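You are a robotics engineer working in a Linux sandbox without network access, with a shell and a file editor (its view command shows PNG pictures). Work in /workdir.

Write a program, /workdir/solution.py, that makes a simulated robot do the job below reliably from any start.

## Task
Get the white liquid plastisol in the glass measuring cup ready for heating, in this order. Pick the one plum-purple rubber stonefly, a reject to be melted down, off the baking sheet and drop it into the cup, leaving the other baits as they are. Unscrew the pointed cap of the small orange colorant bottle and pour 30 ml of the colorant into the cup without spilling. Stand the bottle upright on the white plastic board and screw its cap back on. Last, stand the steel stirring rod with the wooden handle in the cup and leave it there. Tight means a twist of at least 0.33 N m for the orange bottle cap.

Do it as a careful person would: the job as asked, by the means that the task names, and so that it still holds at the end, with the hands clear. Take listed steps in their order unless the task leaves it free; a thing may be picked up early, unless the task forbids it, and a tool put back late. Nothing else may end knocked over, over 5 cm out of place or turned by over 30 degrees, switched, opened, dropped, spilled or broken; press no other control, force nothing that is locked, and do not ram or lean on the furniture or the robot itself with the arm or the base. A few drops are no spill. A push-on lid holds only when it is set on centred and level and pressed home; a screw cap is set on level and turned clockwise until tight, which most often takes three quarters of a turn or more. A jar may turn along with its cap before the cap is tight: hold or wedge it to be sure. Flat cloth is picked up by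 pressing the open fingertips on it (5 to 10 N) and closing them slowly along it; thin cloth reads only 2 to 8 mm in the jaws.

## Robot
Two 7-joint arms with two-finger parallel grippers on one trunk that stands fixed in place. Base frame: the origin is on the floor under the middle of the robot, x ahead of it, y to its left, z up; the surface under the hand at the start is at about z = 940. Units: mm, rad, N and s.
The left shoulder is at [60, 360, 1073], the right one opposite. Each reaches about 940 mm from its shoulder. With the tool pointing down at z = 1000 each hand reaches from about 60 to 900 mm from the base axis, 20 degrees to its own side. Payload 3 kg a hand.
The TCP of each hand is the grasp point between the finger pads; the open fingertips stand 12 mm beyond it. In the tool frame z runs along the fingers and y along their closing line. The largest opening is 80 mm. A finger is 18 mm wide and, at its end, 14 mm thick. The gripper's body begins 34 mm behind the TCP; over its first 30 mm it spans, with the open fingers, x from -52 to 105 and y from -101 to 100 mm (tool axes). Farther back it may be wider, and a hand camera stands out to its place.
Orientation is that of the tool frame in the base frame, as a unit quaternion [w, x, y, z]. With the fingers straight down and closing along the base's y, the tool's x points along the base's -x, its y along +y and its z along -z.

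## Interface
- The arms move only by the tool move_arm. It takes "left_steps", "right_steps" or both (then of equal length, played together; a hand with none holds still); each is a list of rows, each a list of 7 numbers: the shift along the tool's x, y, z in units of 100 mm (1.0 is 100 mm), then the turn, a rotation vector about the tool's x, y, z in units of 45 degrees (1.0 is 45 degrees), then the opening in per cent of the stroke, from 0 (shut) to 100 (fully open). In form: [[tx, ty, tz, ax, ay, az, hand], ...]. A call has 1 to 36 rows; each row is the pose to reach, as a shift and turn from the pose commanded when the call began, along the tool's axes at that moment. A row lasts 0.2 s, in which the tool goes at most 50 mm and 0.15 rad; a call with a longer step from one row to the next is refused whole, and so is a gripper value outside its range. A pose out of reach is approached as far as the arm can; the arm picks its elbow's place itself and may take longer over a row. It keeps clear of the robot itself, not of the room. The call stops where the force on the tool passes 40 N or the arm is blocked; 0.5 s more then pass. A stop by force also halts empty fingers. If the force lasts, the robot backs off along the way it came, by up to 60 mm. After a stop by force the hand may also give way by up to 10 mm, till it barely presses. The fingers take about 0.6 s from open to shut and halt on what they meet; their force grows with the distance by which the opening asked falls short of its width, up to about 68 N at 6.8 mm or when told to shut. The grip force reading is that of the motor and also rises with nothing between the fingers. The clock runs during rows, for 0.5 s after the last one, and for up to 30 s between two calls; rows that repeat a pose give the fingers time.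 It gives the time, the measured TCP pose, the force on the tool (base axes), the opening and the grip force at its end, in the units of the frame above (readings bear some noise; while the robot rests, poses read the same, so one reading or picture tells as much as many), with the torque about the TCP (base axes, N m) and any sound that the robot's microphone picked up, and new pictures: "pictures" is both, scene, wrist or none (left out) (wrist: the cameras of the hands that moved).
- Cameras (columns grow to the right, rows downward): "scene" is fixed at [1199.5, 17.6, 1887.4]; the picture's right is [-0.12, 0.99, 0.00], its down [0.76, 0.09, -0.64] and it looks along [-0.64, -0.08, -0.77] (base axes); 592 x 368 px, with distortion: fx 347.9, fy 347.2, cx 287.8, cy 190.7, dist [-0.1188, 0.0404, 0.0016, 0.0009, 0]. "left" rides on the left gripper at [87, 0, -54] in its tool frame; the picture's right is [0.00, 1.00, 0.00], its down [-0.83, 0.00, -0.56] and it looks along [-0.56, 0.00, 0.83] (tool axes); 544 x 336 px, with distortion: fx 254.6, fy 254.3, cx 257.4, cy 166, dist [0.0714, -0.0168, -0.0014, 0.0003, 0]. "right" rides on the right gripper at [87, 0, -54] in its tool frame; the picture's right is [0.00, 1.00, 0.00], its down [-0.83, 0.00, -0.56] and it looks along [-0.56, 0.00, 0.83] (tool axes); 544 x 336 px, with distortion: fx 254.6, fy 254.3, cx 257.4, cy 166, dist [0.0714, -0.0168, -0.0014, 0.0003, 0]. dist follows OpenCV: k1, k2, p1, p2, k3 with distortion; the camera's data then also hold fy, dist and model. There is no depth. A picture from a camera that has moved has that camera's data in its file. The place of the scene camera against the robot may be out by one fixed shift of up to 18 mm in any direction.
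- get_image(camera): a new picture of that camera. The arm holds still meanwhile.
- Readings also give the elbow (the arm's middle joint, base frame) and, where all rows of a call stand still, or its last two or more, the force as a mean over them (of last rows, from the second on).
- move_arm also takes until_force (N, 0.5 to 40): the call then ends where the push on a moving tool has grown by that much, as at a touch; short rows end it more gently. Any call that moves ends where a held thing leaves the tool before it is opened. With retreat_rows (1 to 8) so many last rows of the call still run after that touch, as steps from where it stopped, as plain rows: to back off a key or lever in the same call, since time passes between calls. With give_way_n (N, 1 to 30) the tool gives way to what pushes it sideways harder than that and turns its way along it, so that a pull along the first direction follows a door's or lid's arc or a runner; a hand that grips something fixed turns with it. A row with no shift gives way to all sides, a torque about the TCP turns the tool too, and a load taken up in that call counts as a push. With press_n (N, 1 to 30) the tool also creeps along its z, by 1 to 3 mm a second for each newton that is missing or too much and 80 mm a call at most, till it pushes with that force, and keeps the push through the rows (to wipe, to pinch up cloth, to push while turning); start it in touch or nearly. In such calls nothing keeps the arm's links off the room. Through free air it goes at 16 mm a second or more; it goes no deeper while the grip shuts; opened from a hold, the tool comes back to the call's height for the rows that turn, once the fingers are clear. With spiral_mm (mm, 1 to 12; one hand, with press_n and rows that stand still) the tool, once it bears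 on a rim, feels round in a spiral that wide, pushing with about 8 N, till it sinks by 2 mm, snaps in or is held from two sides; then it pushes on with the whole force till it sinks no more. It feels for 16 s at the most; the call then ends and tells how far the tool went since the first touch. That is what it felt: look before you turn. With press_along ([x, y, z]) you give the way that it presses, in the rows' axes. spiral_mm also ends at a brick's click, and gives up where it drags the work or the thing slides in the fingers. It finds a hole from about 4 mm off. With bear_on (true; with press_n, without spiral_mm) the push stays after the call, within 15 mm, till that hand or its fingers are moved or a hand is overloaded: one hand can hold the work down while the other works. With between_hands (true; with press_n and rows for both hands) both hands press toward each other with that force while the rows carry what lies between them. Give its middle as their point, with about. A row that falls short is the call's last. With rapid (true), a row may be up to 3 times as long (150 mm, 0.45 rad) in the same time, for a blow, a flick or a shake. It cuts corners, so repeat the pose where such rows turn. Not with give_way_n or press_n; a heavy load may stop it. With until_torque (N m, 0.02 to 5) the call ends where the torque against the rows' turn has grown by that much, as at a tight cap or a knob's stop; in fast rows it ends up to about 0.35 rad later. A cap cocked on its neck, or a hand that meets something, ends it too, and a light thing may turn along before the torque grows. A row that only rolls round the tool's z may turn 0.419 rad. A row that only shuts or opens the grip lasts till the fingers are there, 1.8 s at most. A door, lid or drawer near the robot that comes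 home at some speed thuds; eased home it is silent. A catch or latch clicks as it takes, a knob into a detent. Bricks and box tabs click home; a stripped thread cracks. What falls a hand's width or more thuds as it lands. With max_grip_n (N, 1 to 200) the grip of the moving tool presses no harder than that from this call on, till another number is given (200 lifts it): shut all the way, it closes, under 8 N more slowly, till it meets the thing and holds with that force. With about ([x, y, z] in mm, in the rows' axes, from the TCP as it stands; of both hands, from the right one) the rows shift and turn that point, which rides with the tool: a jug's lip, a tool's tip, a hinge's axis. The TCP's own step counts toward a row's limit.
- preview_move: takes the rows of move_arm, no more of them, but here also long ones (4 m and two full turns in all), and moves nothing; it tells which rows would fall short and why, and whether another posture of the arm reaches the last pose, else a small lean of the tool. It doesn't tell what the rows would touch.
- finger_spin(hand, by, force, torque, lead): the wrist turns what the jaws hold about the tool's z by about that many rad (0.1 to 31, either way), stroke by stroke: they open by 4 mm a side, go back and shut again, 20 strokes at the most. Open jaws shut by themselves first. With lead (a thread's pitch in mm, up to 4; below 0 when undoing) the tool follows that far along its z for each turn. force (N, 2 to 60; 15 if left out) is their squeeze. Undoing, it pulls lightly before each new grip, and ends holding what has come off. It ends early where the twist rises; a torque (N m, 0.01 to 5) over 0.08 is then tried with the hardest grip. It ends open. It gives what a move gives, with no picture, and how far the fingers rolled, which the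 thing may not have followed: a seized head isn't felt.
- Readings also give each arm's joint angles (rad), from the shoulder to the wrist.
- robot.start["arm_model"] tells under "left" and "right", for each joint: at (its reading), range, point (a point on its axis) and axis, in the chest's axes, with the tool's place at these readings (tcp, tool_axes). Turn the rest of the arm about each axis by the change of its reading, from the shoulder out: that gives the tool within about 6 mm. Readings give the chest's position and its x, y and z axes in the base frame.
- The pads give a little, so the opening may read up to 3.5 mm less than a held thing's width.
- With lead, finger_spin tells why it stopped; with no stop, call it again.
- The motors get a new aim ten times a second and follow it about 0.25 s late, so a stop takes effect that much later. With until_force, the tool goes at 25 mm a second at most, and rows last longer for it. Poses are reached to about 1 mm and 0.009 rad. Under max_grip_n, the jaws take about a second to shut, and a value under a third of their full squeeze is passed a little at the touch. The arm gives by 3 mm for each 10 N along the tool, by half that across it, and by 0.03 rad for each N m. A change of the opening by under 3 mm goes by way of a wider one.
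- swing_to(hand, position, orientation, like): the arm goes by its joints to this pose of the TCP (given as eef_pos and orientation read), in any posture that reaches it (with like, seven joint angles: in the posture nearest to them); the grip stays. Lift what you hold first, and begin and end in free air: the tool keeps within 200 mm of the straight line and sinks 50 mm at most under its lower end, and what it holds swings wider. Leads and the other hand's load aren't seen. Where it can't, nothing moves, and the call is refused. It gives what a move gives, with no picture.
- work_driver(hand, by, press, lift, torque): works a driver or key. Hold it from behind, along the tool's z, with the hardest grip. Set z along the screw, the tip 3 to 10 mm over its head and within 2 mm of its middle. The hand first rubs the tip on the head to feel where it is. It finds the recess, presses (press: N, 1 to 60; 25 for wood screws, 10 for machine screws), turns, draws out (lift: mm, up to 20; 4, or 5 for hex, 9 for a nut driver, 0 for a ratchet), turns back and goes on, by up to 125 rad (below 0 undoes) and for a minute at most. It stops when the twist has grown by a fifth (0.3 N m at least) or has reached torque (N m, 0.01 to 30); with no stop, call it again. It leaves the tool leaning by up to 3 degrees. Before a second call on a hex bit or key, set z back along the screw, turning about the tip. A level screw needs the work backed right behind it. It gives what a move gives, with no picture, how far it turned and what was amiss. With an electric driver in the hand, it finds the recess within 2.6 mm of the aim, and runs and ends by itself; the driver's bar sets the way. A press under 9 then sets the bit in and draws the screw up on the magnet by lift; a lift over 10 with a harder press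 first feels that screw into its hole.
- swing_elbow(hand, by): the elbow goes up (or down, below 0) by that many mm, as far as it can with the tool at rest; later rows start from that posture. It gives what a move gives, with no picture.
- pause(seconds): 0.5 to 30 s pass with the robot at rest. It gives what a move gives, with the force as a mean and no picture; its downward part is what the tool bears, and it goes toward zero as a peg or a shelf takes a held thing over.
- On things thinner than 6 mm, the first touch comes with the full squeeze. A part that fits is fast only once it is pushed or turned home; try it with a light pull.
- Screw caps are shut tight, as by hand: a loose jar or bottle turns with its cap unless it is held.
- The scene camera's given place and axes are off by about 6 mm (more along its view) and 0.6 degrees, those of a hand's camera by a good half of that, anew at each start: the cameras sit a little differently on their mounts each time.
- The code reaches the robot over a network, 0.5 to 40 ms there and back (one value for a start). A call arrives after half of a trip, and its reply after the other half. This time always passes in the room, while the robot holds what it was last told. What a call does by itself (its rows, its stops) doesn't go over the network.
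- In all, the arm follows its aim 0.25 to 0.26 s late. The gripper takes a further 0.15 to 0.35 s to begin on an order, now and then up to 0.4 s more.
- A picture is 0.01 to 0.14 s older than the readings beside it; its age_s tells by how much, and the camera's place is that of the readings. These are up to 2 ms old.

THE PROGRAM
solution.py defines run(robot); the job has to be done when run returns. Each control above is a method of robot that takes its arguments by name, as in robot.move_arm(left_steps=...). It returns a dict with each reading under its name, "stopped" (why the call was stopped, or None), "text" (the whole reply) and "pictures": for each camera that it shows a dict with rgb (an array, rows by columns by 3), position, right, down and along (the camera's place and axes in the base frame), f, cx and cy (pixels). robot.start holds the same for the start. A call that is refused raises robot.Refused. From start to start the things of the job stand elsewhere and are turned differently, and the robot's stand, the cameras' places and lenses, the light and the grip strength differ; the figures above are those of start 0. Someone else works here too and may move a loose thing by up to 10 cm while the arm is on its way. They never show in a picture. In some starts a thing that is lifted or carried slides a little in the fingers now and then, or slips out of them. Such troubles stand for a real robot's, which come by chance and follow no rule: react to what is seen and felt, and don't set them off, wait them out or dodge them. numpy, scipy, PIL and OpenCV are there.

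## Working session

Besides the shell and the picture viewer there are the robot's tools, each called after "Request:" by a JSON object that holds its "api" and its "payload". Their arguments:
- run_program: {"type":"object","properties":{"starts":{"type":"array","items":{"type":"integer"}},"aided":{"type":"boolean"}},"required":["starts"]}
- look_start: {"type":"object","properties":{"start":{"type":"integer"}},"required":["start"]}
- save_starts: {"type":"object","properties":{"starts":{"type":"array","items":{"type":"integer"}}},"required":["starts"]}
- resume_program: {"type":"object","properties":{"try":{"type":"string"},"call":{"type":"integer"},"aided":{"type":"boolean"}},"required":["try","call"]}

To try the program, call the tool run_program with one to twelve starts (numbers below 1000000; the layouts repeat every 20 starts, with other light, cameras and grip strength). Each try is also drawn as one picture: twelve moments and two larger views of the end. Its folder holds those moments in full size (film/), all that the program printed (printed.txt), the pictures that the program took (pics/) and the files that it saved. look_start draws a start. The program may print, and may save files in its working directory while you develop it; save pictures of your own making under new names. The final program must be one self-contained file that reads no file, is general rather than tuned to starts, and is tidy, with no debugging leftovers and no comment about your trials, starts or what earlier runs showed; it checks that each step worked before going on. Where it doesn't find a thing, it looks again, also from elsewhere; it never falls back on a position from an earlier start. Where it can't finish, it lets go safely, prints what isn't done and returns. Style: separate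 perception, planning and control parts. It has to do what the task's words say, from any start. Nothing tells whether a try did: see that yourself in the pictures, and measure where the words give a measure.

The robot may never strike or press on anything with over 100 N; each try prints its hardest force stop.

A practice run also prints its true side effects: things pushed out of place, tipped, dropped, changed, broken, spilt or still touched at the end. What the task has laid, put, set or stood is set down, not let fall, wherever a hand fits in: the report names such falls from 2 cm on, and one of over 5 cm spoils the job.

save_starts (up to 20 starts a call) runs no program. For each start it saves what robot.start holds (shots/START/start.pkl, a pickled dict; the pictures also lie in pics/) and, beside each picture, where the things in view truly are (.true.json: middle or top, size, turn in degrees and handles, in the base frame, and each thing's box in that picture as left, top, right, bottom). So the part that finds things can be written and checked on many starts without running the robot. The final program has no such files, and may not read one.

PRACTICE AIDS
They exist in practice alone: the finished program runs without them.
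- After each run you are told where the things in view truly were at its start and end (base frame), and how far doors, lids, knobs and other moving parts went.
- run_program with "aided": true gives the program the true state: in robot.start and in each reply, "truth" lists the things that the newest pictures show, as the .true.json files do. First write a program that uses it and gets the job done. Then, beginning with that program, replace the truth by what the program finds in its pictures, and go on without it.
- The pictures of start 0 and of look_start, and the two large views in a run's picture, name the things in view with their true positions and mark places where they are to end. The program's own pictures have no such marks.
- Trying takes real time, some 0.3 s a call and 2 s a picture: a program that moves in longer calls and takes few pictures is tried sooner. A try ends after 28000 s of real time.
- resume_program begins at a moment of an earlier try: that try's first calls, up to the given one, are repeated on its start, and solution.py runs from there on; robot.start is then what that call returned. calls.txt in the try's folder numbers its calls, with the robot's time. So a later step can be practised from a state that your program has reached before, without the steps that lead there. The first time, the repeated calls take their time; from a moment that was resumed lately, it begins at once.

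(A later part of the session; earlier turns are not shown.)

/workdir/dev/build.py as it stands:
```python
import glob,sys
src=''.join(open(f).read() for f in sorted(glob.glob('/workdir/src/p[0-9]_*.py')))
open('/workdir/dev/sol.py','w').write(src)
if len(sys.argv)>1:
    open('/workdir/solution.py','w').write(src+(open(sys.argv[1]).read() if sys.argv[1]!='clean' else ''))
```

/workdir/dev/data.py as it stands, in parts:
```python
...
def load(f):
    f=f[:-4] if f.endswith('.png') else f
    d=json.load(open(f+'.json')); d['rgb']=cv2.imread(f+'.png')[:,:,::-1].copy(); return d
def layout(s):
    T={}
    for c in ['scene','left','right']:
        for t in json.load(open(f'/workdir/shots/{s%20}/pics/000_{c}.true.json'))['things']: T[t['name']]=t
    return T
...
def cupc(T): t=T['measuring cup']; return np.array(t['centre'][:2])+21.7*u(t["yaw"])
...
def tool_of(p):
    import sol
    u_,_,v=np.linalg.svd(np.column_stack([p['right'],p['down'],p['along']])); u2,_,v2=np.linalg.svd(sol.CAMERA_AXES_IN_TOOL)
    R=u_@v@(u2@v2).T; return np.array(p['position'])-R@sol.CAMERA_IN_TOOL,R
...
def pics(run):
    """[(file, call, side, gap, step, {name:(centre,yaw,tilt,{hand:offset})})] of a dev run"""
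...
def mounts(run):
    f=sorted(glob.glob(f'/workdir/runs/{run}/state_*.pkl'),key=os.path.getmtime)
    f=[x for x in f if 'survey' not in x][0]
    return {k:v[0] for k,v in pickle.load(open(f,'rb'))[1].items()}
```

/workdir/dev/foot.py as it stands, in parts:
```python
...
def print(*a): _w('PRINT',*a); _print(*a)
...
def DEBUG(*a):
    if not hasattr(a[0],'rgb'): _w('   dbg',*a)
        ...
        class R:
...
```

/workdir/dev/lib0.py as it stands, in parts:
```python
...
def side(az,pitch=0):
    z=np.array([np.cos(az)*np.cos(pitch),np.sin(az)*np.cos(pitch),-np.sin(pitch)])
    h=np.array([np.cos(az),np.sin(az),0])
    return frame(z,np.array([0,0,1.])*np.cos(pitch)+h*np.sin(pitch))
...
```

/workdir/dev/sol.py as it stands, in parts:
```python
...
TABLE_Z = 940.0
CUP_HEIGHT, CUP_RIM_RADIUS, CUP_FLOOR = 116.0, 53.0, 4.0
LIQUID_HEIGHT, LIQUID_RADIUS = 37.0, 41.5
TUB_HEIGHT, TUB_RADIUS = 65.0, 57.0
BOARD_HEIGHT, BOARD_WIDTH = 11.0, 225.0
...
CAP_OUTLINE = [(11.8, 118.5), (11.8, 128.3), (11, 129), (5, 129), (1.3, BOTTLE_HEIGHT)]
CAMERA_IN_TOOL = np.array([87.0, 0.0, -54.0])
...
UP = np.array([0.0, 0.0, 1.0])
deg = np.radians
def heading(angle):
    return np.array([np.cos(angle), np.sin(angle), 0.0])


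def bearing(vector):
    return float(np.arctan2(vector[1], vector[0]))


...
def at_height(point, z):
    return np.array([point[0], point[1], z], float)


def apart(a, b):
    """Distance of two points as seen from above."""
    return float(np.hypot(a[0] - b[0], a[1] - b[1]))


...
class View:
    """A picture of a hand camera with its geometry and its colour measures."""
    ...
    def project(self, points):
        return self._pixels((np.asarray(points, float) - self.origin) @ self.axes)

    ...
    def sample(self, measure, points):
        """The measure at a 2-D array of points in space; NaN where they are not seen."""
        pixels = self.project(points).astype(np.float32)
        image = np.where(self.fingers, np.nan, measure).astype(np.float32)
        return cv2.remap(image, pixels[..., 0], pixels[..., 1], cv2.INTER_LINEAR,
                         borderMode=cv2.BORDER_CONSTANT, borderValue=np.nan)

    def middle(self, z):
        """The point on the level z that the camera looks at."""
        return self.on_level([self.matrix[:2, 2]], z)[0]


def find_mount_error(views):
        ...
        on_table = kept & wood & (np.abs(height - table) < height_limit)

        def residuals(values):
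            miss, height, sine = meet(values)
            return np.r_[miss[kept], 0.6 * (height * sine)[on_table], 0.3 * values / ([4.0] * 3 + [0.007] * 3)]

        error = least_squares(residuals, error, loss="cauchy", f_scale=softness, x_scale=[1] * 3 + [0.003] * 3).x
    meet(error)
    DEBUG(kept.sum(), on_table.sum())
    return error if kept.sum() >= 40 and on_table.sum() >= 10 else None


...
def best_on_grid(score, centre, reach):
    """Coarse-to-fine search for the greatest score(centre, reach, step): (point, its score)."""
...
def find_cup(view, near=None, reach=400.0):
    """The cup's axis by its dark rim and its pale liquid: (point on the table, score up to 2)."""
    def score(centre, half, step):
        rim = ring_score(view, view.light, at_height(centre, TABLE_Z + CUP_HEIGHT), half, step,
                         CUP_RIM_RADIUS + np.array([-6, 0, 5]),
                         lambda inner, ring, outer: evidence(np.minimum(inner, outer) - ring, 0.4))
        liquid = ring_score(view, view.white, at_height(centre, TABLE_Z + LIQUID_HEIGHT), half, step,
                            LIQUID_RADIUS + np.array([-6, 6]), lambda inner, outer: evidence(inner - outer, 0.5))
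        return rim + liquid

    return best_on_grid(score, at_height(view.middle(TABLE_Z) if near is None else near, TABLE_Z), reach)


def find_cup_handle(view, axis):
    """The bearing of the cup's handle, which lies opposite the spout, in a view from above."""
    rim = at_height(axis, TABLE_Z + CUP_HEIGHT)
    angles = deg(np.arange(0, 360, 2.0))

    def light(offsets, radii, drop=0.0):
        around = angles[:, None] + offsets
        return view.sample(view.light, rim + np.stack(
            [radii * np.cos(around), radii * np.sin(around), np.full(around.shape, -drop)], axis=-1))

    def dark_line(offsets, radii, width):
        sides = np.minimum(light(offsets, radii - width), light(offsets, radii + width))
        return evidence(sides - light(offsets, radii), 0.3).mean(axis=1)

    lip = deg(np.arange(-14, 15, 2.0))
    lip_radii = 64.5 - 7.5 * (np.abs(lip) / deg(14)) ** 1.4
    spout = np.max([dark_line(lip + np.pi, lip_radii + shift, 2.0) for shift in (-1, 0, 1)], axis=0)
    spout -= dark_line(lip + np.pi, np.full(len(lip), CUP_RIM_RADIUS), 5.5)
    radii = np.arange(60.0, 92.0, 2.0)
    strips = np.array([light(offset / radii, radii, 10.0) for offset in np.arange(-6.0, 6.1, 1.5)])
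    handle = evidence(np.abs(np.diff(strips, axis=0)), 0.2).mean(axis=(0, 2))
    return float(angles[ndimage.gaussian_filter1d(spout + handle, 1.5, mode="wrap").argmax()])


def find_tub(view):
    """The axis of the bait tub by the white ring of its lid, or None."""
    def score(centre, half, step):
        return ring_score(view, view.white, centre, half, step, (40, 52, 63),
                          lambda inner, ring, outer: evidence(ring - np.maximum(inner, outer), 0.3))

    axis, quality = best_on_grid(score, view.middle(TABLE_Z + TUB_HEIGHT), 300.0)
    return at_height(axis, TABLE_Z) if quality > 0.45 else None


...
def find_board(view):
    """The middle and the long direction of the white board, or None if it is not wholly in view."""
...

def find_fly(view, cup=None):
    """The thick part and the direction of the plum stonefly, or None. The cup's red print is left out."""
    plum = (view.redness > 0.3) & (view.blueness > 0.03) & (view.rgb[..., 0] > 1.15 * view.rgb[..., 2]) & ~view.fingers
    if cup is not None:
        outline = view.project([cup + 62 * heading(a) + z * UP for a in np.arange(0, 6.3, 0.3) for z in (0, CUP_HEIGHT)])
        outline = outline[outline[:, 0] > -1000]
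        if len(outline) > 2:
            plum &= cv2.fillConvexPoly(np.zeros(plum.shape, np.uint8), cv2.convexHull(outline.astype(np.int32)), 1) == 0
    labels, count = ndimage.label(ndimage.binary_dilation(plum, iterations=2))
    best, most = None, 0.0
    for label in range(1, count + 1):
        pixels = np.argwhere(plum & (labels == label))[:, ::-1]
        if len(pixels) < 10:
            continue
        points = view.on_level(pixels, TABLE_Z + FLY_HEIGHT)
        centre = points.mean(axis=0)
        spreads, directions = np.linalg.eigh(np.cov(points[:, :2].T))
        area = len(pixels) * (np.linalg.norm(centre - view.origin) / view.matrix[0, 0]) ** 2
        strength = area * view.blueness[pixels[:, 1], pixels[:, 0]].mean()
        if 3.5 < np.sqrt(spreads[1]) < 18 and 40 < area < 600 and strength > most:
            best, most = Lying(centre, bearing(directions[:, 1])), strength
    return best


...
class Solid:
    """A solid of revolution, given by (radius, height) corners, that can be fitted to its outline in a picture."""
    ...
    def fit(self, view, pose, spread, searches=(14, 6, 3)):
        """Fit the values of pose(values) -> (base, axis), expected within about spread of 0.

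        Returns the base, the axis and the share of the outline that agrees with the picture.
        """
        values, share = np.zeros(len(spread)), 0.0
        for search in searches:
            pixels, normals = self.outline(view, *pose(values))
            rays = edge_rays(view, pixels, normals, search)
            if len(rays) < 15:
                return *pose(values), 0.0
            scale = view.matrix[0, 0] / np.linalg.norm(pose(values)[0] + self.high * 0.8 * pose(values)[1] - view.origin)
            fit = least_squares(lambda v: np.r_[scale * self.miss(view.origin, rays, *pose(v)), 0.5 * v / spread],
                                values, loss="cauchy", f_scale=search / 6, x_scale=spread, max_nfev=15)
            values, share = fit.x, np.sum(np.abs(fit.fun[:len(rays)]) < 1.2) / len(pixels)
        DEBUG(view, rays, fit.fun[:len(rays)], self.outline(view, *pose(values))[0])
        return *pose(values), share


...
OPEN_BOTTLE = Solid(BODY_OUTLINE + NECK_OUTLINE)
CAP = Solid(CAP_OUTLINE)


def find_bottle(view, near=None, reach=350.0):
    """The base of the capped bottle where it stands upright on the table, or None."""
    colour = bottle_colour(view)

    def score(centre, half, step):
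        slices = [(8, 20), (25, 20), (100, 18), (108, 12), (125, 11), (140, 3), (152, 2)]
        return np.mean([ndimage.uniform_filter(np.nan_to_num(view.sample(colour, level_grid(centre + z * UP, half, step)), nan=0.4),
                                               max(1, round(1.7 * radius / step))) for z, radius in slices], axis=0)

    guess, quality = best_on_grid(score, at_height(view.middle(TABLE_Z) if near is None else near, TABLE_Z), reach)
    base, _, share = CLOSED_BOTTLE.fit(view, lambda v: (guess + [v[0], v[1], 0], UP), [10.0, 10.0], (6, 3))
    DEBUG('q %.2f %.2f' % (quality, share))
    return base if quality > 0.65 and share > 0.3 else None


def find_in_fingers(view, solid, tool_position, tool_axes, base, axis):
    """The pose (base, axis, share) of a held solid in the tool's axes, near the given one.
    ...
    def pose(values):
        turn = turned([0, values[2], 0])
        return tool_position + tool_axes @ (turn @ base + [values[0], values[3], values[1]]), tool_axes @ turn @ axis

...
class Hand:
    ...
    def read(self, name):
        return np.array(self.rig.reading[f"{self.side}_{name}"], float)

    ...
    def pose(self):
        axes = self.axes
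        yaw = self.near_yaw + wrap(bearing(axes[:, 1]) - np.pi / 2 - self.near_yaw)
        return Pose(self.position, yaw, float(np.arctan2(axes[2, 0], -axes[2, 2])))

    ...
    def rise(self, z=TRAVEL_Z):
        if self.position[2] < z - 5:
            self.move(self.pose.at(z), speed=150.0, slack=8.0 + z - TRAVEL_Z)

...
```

View /tmp/a.png

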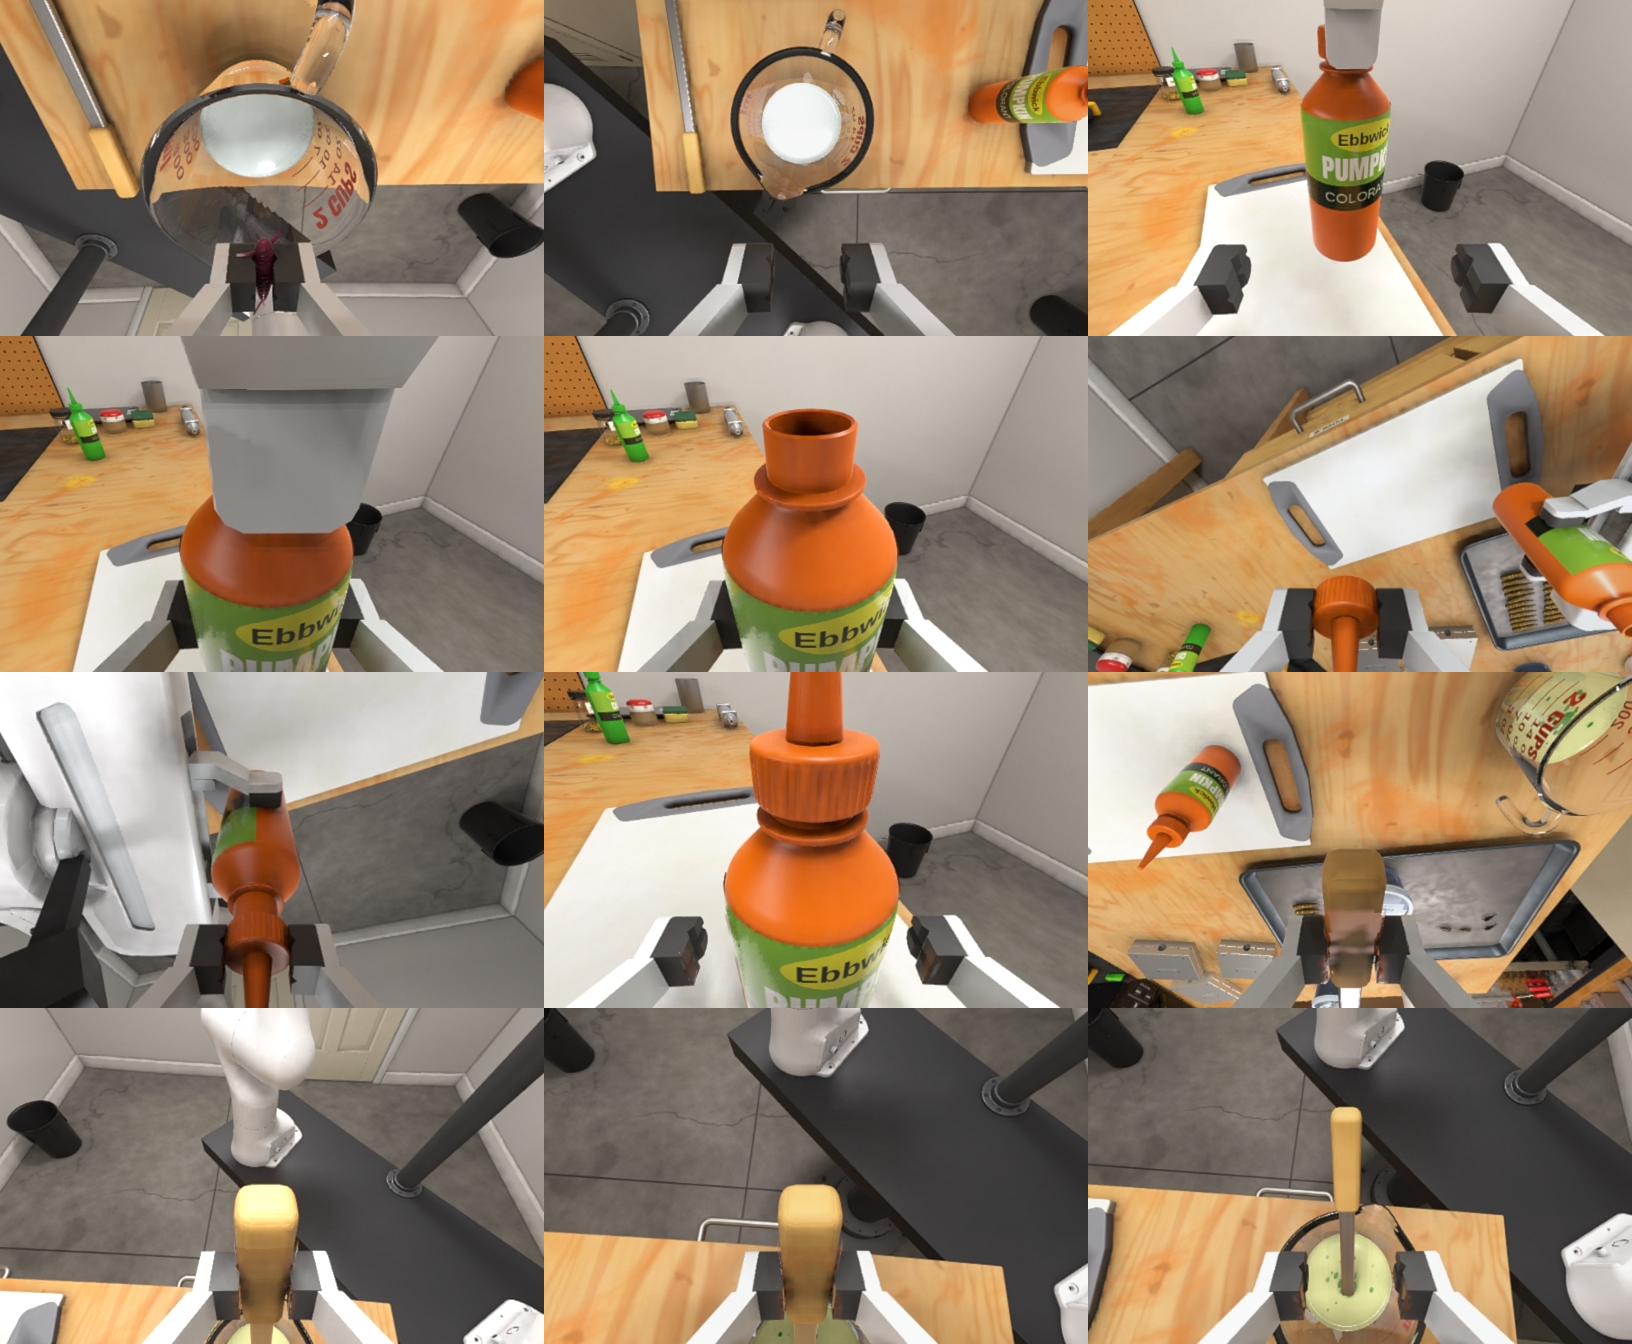

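```bash
cd /workdir && cat > dev/m3.py <<'E'
import sys; sys.path.insert(0,'/workdir/dev')
import sol,numpy as np
from sol import *
from data import *
sol.DEBUG=lambda *a:None
np.set_printoptions(precision=1,suppress=True,linewidth=200)
for s in (104,106,107,109,110,111,112,113,114,115,116,117):
    run='021_start%d'%s; M=mounts(run); P=pics(run)
    O=[p for p in P if p[4]=='open_bottle']; L=[p for p in O if p[2]=='left']
    out=[s]
    for p,z in zip(L[:3],(70,0,0)):
        d=load(p[0]); v=View(d,p[3],M['left']); pos,R=tool_of(d)
        b,a,sh=find_in_fingers(v,OPEN_BOTTLE,pos,R,np.array([-57.,0,z]),np.array([1.,0,0]))
        t=p[5].get('bottle',[0,0,0,{}])[3].get('l')
        out+=['|',b+63*a,'%.1f %.2f'%(np.degrees(np.arctan2(a[2],a[0])),sh),t]
    print(*out)
    d=load(O[-1][0]); v=View(d,O[-1][3],M['right']); b=find_board(v); b0=find_board(View(load(O[0][0]),0,M['right']))
    print('    board',b and b.point-b0.point, b and np.degrees(np.sin(b.yaw-b0.yaw)))
E
OMP_NUM_THREADS=1 python3 dev/m3.py
```

```text
104 | [ 5.6 -2.  72.3] 0.7 0.44 [ 7.2 -1.8 70.8] | [ 7.5 -0.5 -0.6] 1.5 0.27 [ 8.1 -0.3  0.7] | [ 8.7 -1.   0.2] -1.2 0.55 [8.1 0.1 0.8]
    board [  2.3 -12.    0. ] 7.629394523038764e-06
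106 | [ 3.7 -0.9 68.7] -1.1 0.47 [ 6.6 -1.6 68.6] | [ 3.5  1.2 -4. ] 3.1 0.26 [ 6.9 -0.4 -2.5] | [ 4.7  0.9 -3.4] 0.1 0.53 [ 6.7  0.5 -2.1]
    board [  2.4 -14.8   0. ] -7.629394523038764e-06
107 | [ 5.1 -0.7 72. ] -0.5 0.48 [ 6.2 -0.9 70.8] | [ 5.8  0.2 -2.5] 3.6 0.27 [ 6.2 -0.2 -0.8] | [ 7.1 -0.6 -0.9] -1.1 0.48 [ 6.7 -0.5 -0.5]
    board None None
109 | [ 4.  -2.5 70.4] -1.8 0.62 [ 5.7 -2.8 70. ] | [ 5.5 -0.3 -0.6] 0.8 0.40 [ 6.9  0.1 -0. ] | [ 6.  -0.4 -0.8] 1.2 0.67 [ 6.6 -0.4  0. ]
    board None None
110 | [ 4.2 -1.9 70.1] -0.5 0.50 [ 5.  -2.2 70.1] | [ 4.9 -0.4  2.1] -8.9 0.26 [ 5.9  0.4 -0.4] | [ 5.  -0.3 -2.1] 1.7 0.61 [ 5.3 -0.3 -0.7]
    board [  0.7 -14.4   0. ] 0.0
111 | [ 4.8 -1.6 72.6] -0.3 0.51 [ 6.1 -1.4 69.7] | [ 4.9 -0.1  1.5] -1.0 0.26 [ 5.8 -0.1 -0.3] | [ 5.9 -0.3  2.4] -1.3 0.61 [6.2 0.3 0.4]
    board [  2.9 -13.2   0. ] 0.0
112 | [-0.3  0.3 70.1] -5.1 0.36 [ 7.5 -0.3 70.5] | [ 6.6  0.5 -1. ] -3.7 0.26 [ 7.6  0.4 -0.2] | [ 7.8  0.5 -3.5] 2.0 0.55 [7.4 0.4 0.1]
    board [ 11.  -13.3   0. ] -0.5787140670075223
113 | [ 6.   1.  70.1] 0.2 0.53 [ 6.5  0.9 71.1] | [ 7.4  0.7 -0.6] -0.2 0.25 [ 7.5  0.5 -0. ] | [ 8.6  0.5 -0. ] -0.2 0.57 [ 7.8 -0.   0.1]
    board [  3.8 -16.7   0. ] 0.0
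114 | [ 3.4 -1.9 71.2] -1.6 0.42 [ 5.3 -2.2 69.2] | [ 5.7 -0.1 -1. ] 4.0 0.27 [ 6.5 -0.1 -0.6] | [ 6.2 -0.  -0.8] 2.9 0.51 [5.7 0.3 0.2]
    board None None
115 | [ 5.6 -0.7 69.2] 0.3 0.53 [ 5.9 -0.2 68.5] | [ 7.1 -0.5 -2.5] 0.8 0.35 [ 7.5 -0.2 -1.2] | [ 7.6 -0.3 -2.6] 0.9 0.69 [ 7.5  0.2 -1.7]
    board [  8.7 -35.7   0. ] 0.0
116 | [ 6.8 -0.5 74.1] 1.8 0.58 [ 8.6 -0.3 70. ] | [ 7.3  0.3 -0.1] 0.1 0.31 [ 8.1 -0.1  0.2] | [8.3 0.1 0.4] -0.7 0.62 [ 8.1 -0.4  0.6]
    board [  3.8 -24.3   0. ] 0.0
117 | [ 3.1 -2.3 72.9] -0.4 0.58 [ 4.8 -2.3 69.9] | [ 5.  -0.8  0.2] -0.6 0.31 [ 6.4 -0.1 -1.4] | [ 6.  -0.9  0.4] -1.0 0.58 [ 6.3  0.4 -1.3]
    board [  6.9 -34.5   0. ] -0.4511405103465893
```

```bash
cd /workdir && grep -h "pinch at\|rod down" runs/021_*/log.txt | tr '\n' ';' | sed 's/  */ /g'; echo; cat > dev/m4.py <<'E'
import sys; sys.path.insert(0,'/workdir/dev')
import sol,numpy as np
from sol import *
from data import *
np.set_printoptions(precision=1,suppress=True,linewidth=200)
for s in (104,106,107,109,111,112,113,115,116,117):
    run='021_start%d'%s; P=[p for p in pics(run) if p[4]=='stand_rod' and 15<p[3]<19]
    c=np.r_[cupc(layout(s)),940]
    out=[s]
    for p in P[-4:]:
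        d=load(p[0]); pos,R=tool_of(d); t=p[5].get('rod')
        if not t: continue
        ce,yaw,tilt,off=t; near=heading(bearing(R[:,1])-np.pi/2); sidew=np.cross(UP,near)
        tl=np.degrees(np.arctan2(R[2,0],-R[2,2]))
        out+=['| tl %.0f rod %d off'%(tl,tilt),off.get('l')]
        if tilt>30:
            ax=np.cos(deg(tilt))*near-np.sin(deg(tilt))*UP; tip=ce+0.5+111*ax-c
            out+=['tip',np.array([tip@near,tip@sidew,tip[2]])]
    print(*out)
E
python3 dev/m4.py
```

```text
[30 50s 82] pinch at [ 0.33 0.11 -1. ];[30 50s 91] pinch at [ 0.41 0.81 -0.7 ];[182 712s 3407] rod down [ 0.22 -0.31 -16.09];[29 48s 80] pinch at [-0.7 0.88 -0.6 ];[165 673s 2094] rod down [ -0.59 1.44 -12.48];[29 48s 87] pinch at [ 0.37 -0.07 -0.5 ];[161 678s 2344] rod down [ 0.96 -0.65 -15.16];[30 50s 84] pinch at [-0.09 0.19 -0.5 ];[183 706s 3455] rod down [ 0.19 1.39 -13.41];[27 48s 80] pinch at [-0.14 -0.24 -0.9 ];[204 742s 1947] rod down [ 1.29 -0.57 -11.1 ];[30 49s 91] pinch at [ 0.47 0.41 -0.7 ];[169 668s 2267] rod down [ 1.2 -0.21 -15.04];[38 62s 105] pinch at [ 0.07 -0.66 -0.9 ];[169 685s 1730] rod down [ 0.62 0.47 -14.63];[32 50s 90] pinch at [-0.03 0.38 -0.9 ];[167 676s 1675] pinch at [0.48 0.19 4.6 ];[188 720s 1781] pinch at [ 0.09 -0.37 8. ];[27 47s 85] pinch at [ 0.09 -0.88 -0.9 ];[161 686s 3748] rod down [ 0.34 0.94 -13.77];[32 51s 97] pinch at [ 0.74 0.54 -0.7 ];[159 660s 2199] rod down [ 1.56 -0.21 -14.33];[29 47s 89] pinch at [-0.54 1.04 -0.8 ];[157 674s 2394] rod down [-0.2 1.9 -1.59];
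104
106 | tl -8 rod 0 off [-68.8   0.3  16.7] | tl -8 rod 0 off [-69.6   0.2  16.6] | tl 66 rod 74 off [-68.8  -0.1  16.7] tip [  3.5  -2.3 135.8] | tl 50 rod 58 off [-69.8  -0.   17.1] tip [23.9 -2.2  9.4]
107 | tl -8 rod 0 off [-77.   -0.5  17.5] | tl -8 rod 1 off [-77.    0.1  18. ] | tl 66 rod 75 off [-77.3   0.   17.6] tip [  0.7  -1.6 130.3] | tl 49 rod 58 off [-76.5  -0.2  18.2] tip [26.4  0.6  9.4]
109 | tl -22 rod 0 off [-65.1   1.1  34. ] | tl -22 rod 1 off [-65.    0.1  34.1] | tl 51 rod 74 off [-65.    0.4  34.1] tip [  1.1  -0.6 133.8] | tl 36 rod 58 off [-65.5   0.6  33.8] tip [24.1 -1.5  9.4]
111 | tl -8 rod 0 off [-70.8   0.1  17.1] | tl -8 rod 3 off [-69.9   0.1  21.9] | tl 66 rod 77 off [-70.    0.3  21.9] tip [ -6.1   4.2 132.3] | tl 49 rod 61 off [-69.7  -0.4  22.1] tip [17.3  1.7  9.4]
112 | tl -0 rod 0 off [-74.1  -0.    6.3] | tl -0 rod 1 off [-74.9  -0.1   6.2] | tl 73 rod 74 off [-74.4   0.2   6.5] tip [  3.2   1.7 133.8] | tl 58 rod 58 off [-74.1  -0.1   6. ] tip [25.9 -1.   9.4]
113 | tl -8 rod 0 off [-72.8  -0.1  17.4] | tl -8 rod 0 off [-72.8  -0.4  17.6] | tl 65 rod 74 off [-72.7  -0.7  17.5] tip [  3.5   2.4 133.8] | tl 49 rod 58 off [-72.8  -0.4  17.7] tip [25.4  1.9  9.4]
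115 | tl -8 rod 0 off [-74.4  -0.1  17.9] | tl -8 rod 0 off [-74.2  -0.5  17.4] | tl 66 rod 74 off [-74.3  -0.6  18.6] tip [  3.9   2.7 131.8] | tl 50 rod 58 off [-74.2  -0.8  18.1] tip [27.2  1.3  9.4]
116 | tl -8 rod 0 off [-90.9   0.2  19.6] | tl -8 rod 0 off [-90.7  -0.4  20. ] | tl 65 rod 74 off [-90.4   0.2  19.3] tip [  5.3   0.5 132.8] | tl 49 rod 58 off [-91.    0.3  19.5] tip [29.1 -0.2  9.4]
117 | tl -9 rod 0 off [-73.7   0.3  17.1] | tl -9 rod 4 off [-72.6   0.3  23.5] | tl 65 rod 78 off [-72.1  -0.2  23.5] tip [-10.4   0.6 129.9] | tl 49 rod 62 off [-72.7  -0.2  23.8] tip [14.5  2.2 14.5]
```

```bash
cd /workdir && cp -r src src_v21 && python3 - <<'E'
import re
p='src/p1_see.py'; s=open(p).read()
def rep(a,b,n=1):
    global s
    assert s.count(a)==n,(a,s.count(a)); s=s.replace(a,b)
rep("    DEBUG(kept.sum(), on_table.sum())\n","")
rep("        DEBUG(view, rays, fit.fun[:len(rays)], self.outline(view, *pose(values))[0])\n","")
rep("    DEBUG('q %.2f %.2f' % (quality, share))\n","")
rep("CAP = Solid(CAP_OUTLINE)\n","")
rep('''    """The base of the capped bottle where it stands upright on the table, or None."""''',
    '''    """The base of the capped bottle where it stands upright, at the height of near or on the table; or None."""''')
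rep("best_on_grid(score, at_height(view.middle(TABLE_Z) if near is None else near, TABLE_Z), reach)\n    base,","best_on_grid(score, view.middle(TABLE_Z) if near is None else near, reach)\n    base,")
rep('''def find_cup_handle(''','''def shows_cup_at(view, axis):
    """Whether a close view shows the cup where it is thought to be."""
    seen, quality = find_cup(view, axis, 130.0)
    return quality > 0.55 and apart(seen, axis) < 10


def find_cup_handle(''')
rep('''def find_tub(''','''def find_level(view, cup):
    """The height of the liquid's near edge at many places along the cup's wall, in a view from the side."""
    heights = np.arange(20, 65, 0.1)
    sides = np.array([heading(bearing(view.origin - cup) + angle) for angle in deg(np.arange(-50, 51, 2))])
    radii = LIQUID_RADIUS + CUP_TAPER * (heights - LIQUID_HEIGHT)
    green = view.sample(view.rgb[..., 1], cup + heights[:, None] * UP + radii[:, None] * sides[:, None])
    slope = np.clip(np.nan_to_num(ndimage.gaussian_filter1d(green, 6, axis=1, order=1)), 0, None)
    near_edge = np.abs(heights - heights[slope.mean(axis=0).argmax()]) < 2.5
    return heights[(slope * near_edge).argmax(axis=1)]


def added_volume(before, after):
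    """The ml of colorant between two levels, or None if the places along the wall disagree or show no rise."""
    rises = np.sort(after - before)[len(before) // 4:-len(before) // 4]
    if np.ptp(rises) > 1.2 or not 1.5 < rises.mean() < 10:
        return None
    return float((rises.mean() - TINTED_EDGE_SHIFT) * ML_PER_MM)


def find_tub(''')
rep('''def find_fly(view, cup=None):
    """The thick part and the direction of the plum stonefly, or None. The cup's red print is left out."""
    plum = (view.redness > 0.3) & (view.blueness > 0.03) & (view.rgb[..., 0] > 1.15 * view.rgb[..., 2]) & ~view.fingers
    if cup is not None:
        outline = view.project([cup + 62 * heading(a) + z * UP for a in np.arange(0, 6.3, 0.3) for z in (0, CUP_HEIGHT)])
        outline = outline[outline[:, 0] > -1000]
        if len(outline) > 2:
            plum &= cv2.fillConvexPoly(np.zeros(plum.shape, np.uint8), cv2.convexHull(outline.astype(np.int32)), 1) == 0
''','''def plum_pixels(view):
    return (view.redness > 0.3) & (view.blueness > 0.03) & (view.rgb[..., 0] > 1.15 * view.rgb[..., 2])


def shows_fly_in_fingers(view):
    column, row = view.pixels(np.array([[-12.0, 0, 14]]) - CAMERA_IN_TOOL)
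    return plum_pixels(view)[row:, column - 30:column + 30].sum() > 120


def find_fly(view, cup):
    """The thick part and the direction of the plum stonefly, or None. The cup's red print is left out."""
    plum = plum_pixels(view) & ~view.fingers
    outline = view.project([cup + 62 * heading(a) + z * UP for a in np.arange(0, 6.3, 0.3) for z in (0, CUP_HEIGHT)])
    outline = outline[outline[:, 0] > -1000]
    if len(outline) > 2:
        plum &= cv2.fillConvexPoly(np.zeros(plum.shape, np.uint8), cv2.convexHull(outline.astype(np.int32)), 1) == 0
''')
rep('''    column, row = view.pixels(np.array([[-12.0, 0, 14]]) - CAMERA_IN_TOOL)
    return plum_pixels(view)[row:, column - 30:column + 30].sum() > 120
''','''    """Whether there is a plum patch between the pads, at the foot of the picture."""
    column, row = view.matrix[:2, 2].astype(int)
    return plum_pixels(view)[row + 60:, column - 30:column + 30].sum() > 120
''')
open(p,'w').write(s)
p='src/p0_head.py'; s=open(p).read()
rep("CUP_HEIGHT, CUP_RIM_RADIUS, CUP_FLOOR = 116.0, 53.0, 4.0\nLIQUID_HEIGHT, LIQUID_RADIUS = 37.0, 41.5\n",
    "CUP_HEIGHT, CUP_RIM_RADIUS, CUP_FLOOR, CUP_TAPER = 116.0, 53.0, 4.0, 0.13\nLIQUID_HEIGHT, LIQUID_RADIUS, ML_PER_MM = 37.0, 41.5, 5.75\nTINTED_EDGE_SHIFT = 0.6     # the edge of tinted liquid looks that much higher than that of white liquid\n")
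open(p,'w').write(s)
E
python3 dev/build.py; cat > dev/m5.py <<'E'
import sys; sys.path.insert(0,'/workdir/dev')
import sol,numpy as np
from sol import *
from data import *
np.set_printoptions(precision=1,suppress=True,linewidth=200)
for run in ['021_start%d'%s for s in (104,106,107,109,110,111,112,113,114,115,116,117)]+['018_start%d'%s for s in (103,104,106,107,109,111,112,113,114,115,116,117)]:
    out=[run]
    try: P=pics(run)
    except Exception as e: continue
    for p in P:
        if p[4]!='drop_fly': continue
        v=View(load(p[0]),p[3],np.zeros(6)); column,row=v.matrix[:2,2].astype(int)
        out.append('%d:%d'%(p[3],plum_pixels(v)[row+60:,column-30:column+30].sum()))
    print(*out)
for s in (112,113,114):
    run='022_start%d'%s; M=mounts(run); L=open('/workdir/runs/%s/log.txt'%run).read()
    W=np.array([float(x) for x in re.findall(r'\] W \[.*\] ([\d.]+)',L)]); print(run,(W[0]-W)/9.81)
    P=[p for p in pics(run) if p[4]=='pour' and p[2]=='right']
    c=np.r_[cupc(layout(s)),940]
    E=[find_level(View(load(p[0]),p[3],M['right']),c) for p in P]
    for k in (1,3,4,5):
        r=np.sort(E[k]-E[2])[12:-13]; print('  ',k,np.ptp(r).round(2),r.mean().round(2),added_volume(E[2],E[k]))
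E
OMP_NUM_THREADS=1 python3 dev/m5.py
```

```text
021_start104 26:0 6:895 6:676 6:923 26:0
021_start106 25:0 6:893 6:809 6:946 26:0
021_start107 26:0 26:0 6:963 6:761 6:991 26:0
021_start109 26:0 6:778 6:650 6:777 26:0
021_start110 25:0 6:812 6:705 6:822 26:0
021_start111 26:0 6:825 6:710 6:920 26:0
021_start112 26:0 6:715 6:603 6:704 26:0
021_start113 26:0 26:0 26:0 5:498 5:688 5:541 26:0
021_start114 26:0 26:0 6:946 6:697 6:857 26:0
021_start115 26:0 6:828 6:685 6:847 26:0
021_start116 25:0 25:0 6:998 6:824 6:1010 26:0
021_start117 26:0 26:0 6:1021 6:832 6:1002 26:0
022_start112 [ 0.  21.2 46.6 74.4]
   1 0.0 0.0 None
   3 0.2 4.45 22.11538461538498
   4 0.3 4.32 21.363461538461888
   5 0.3 4.27 21.12019230769266
022_start113 [ 0.  31.6 52.8 79. ]
   1 0.1 -0.03 None
   3 0.4 6.55 34.21250000000053
   4 1.5 5.8 None
   5 1.5 5.9 None
022_start114 [ 0.  25.5 48.2 74.2]
   1 0.0 0.0 None
   3 0.2 5.7 29.347115384615844
   4 0.2 5.53 28.351923076923526
   5 0.3 5.53 28.351923076923526
```

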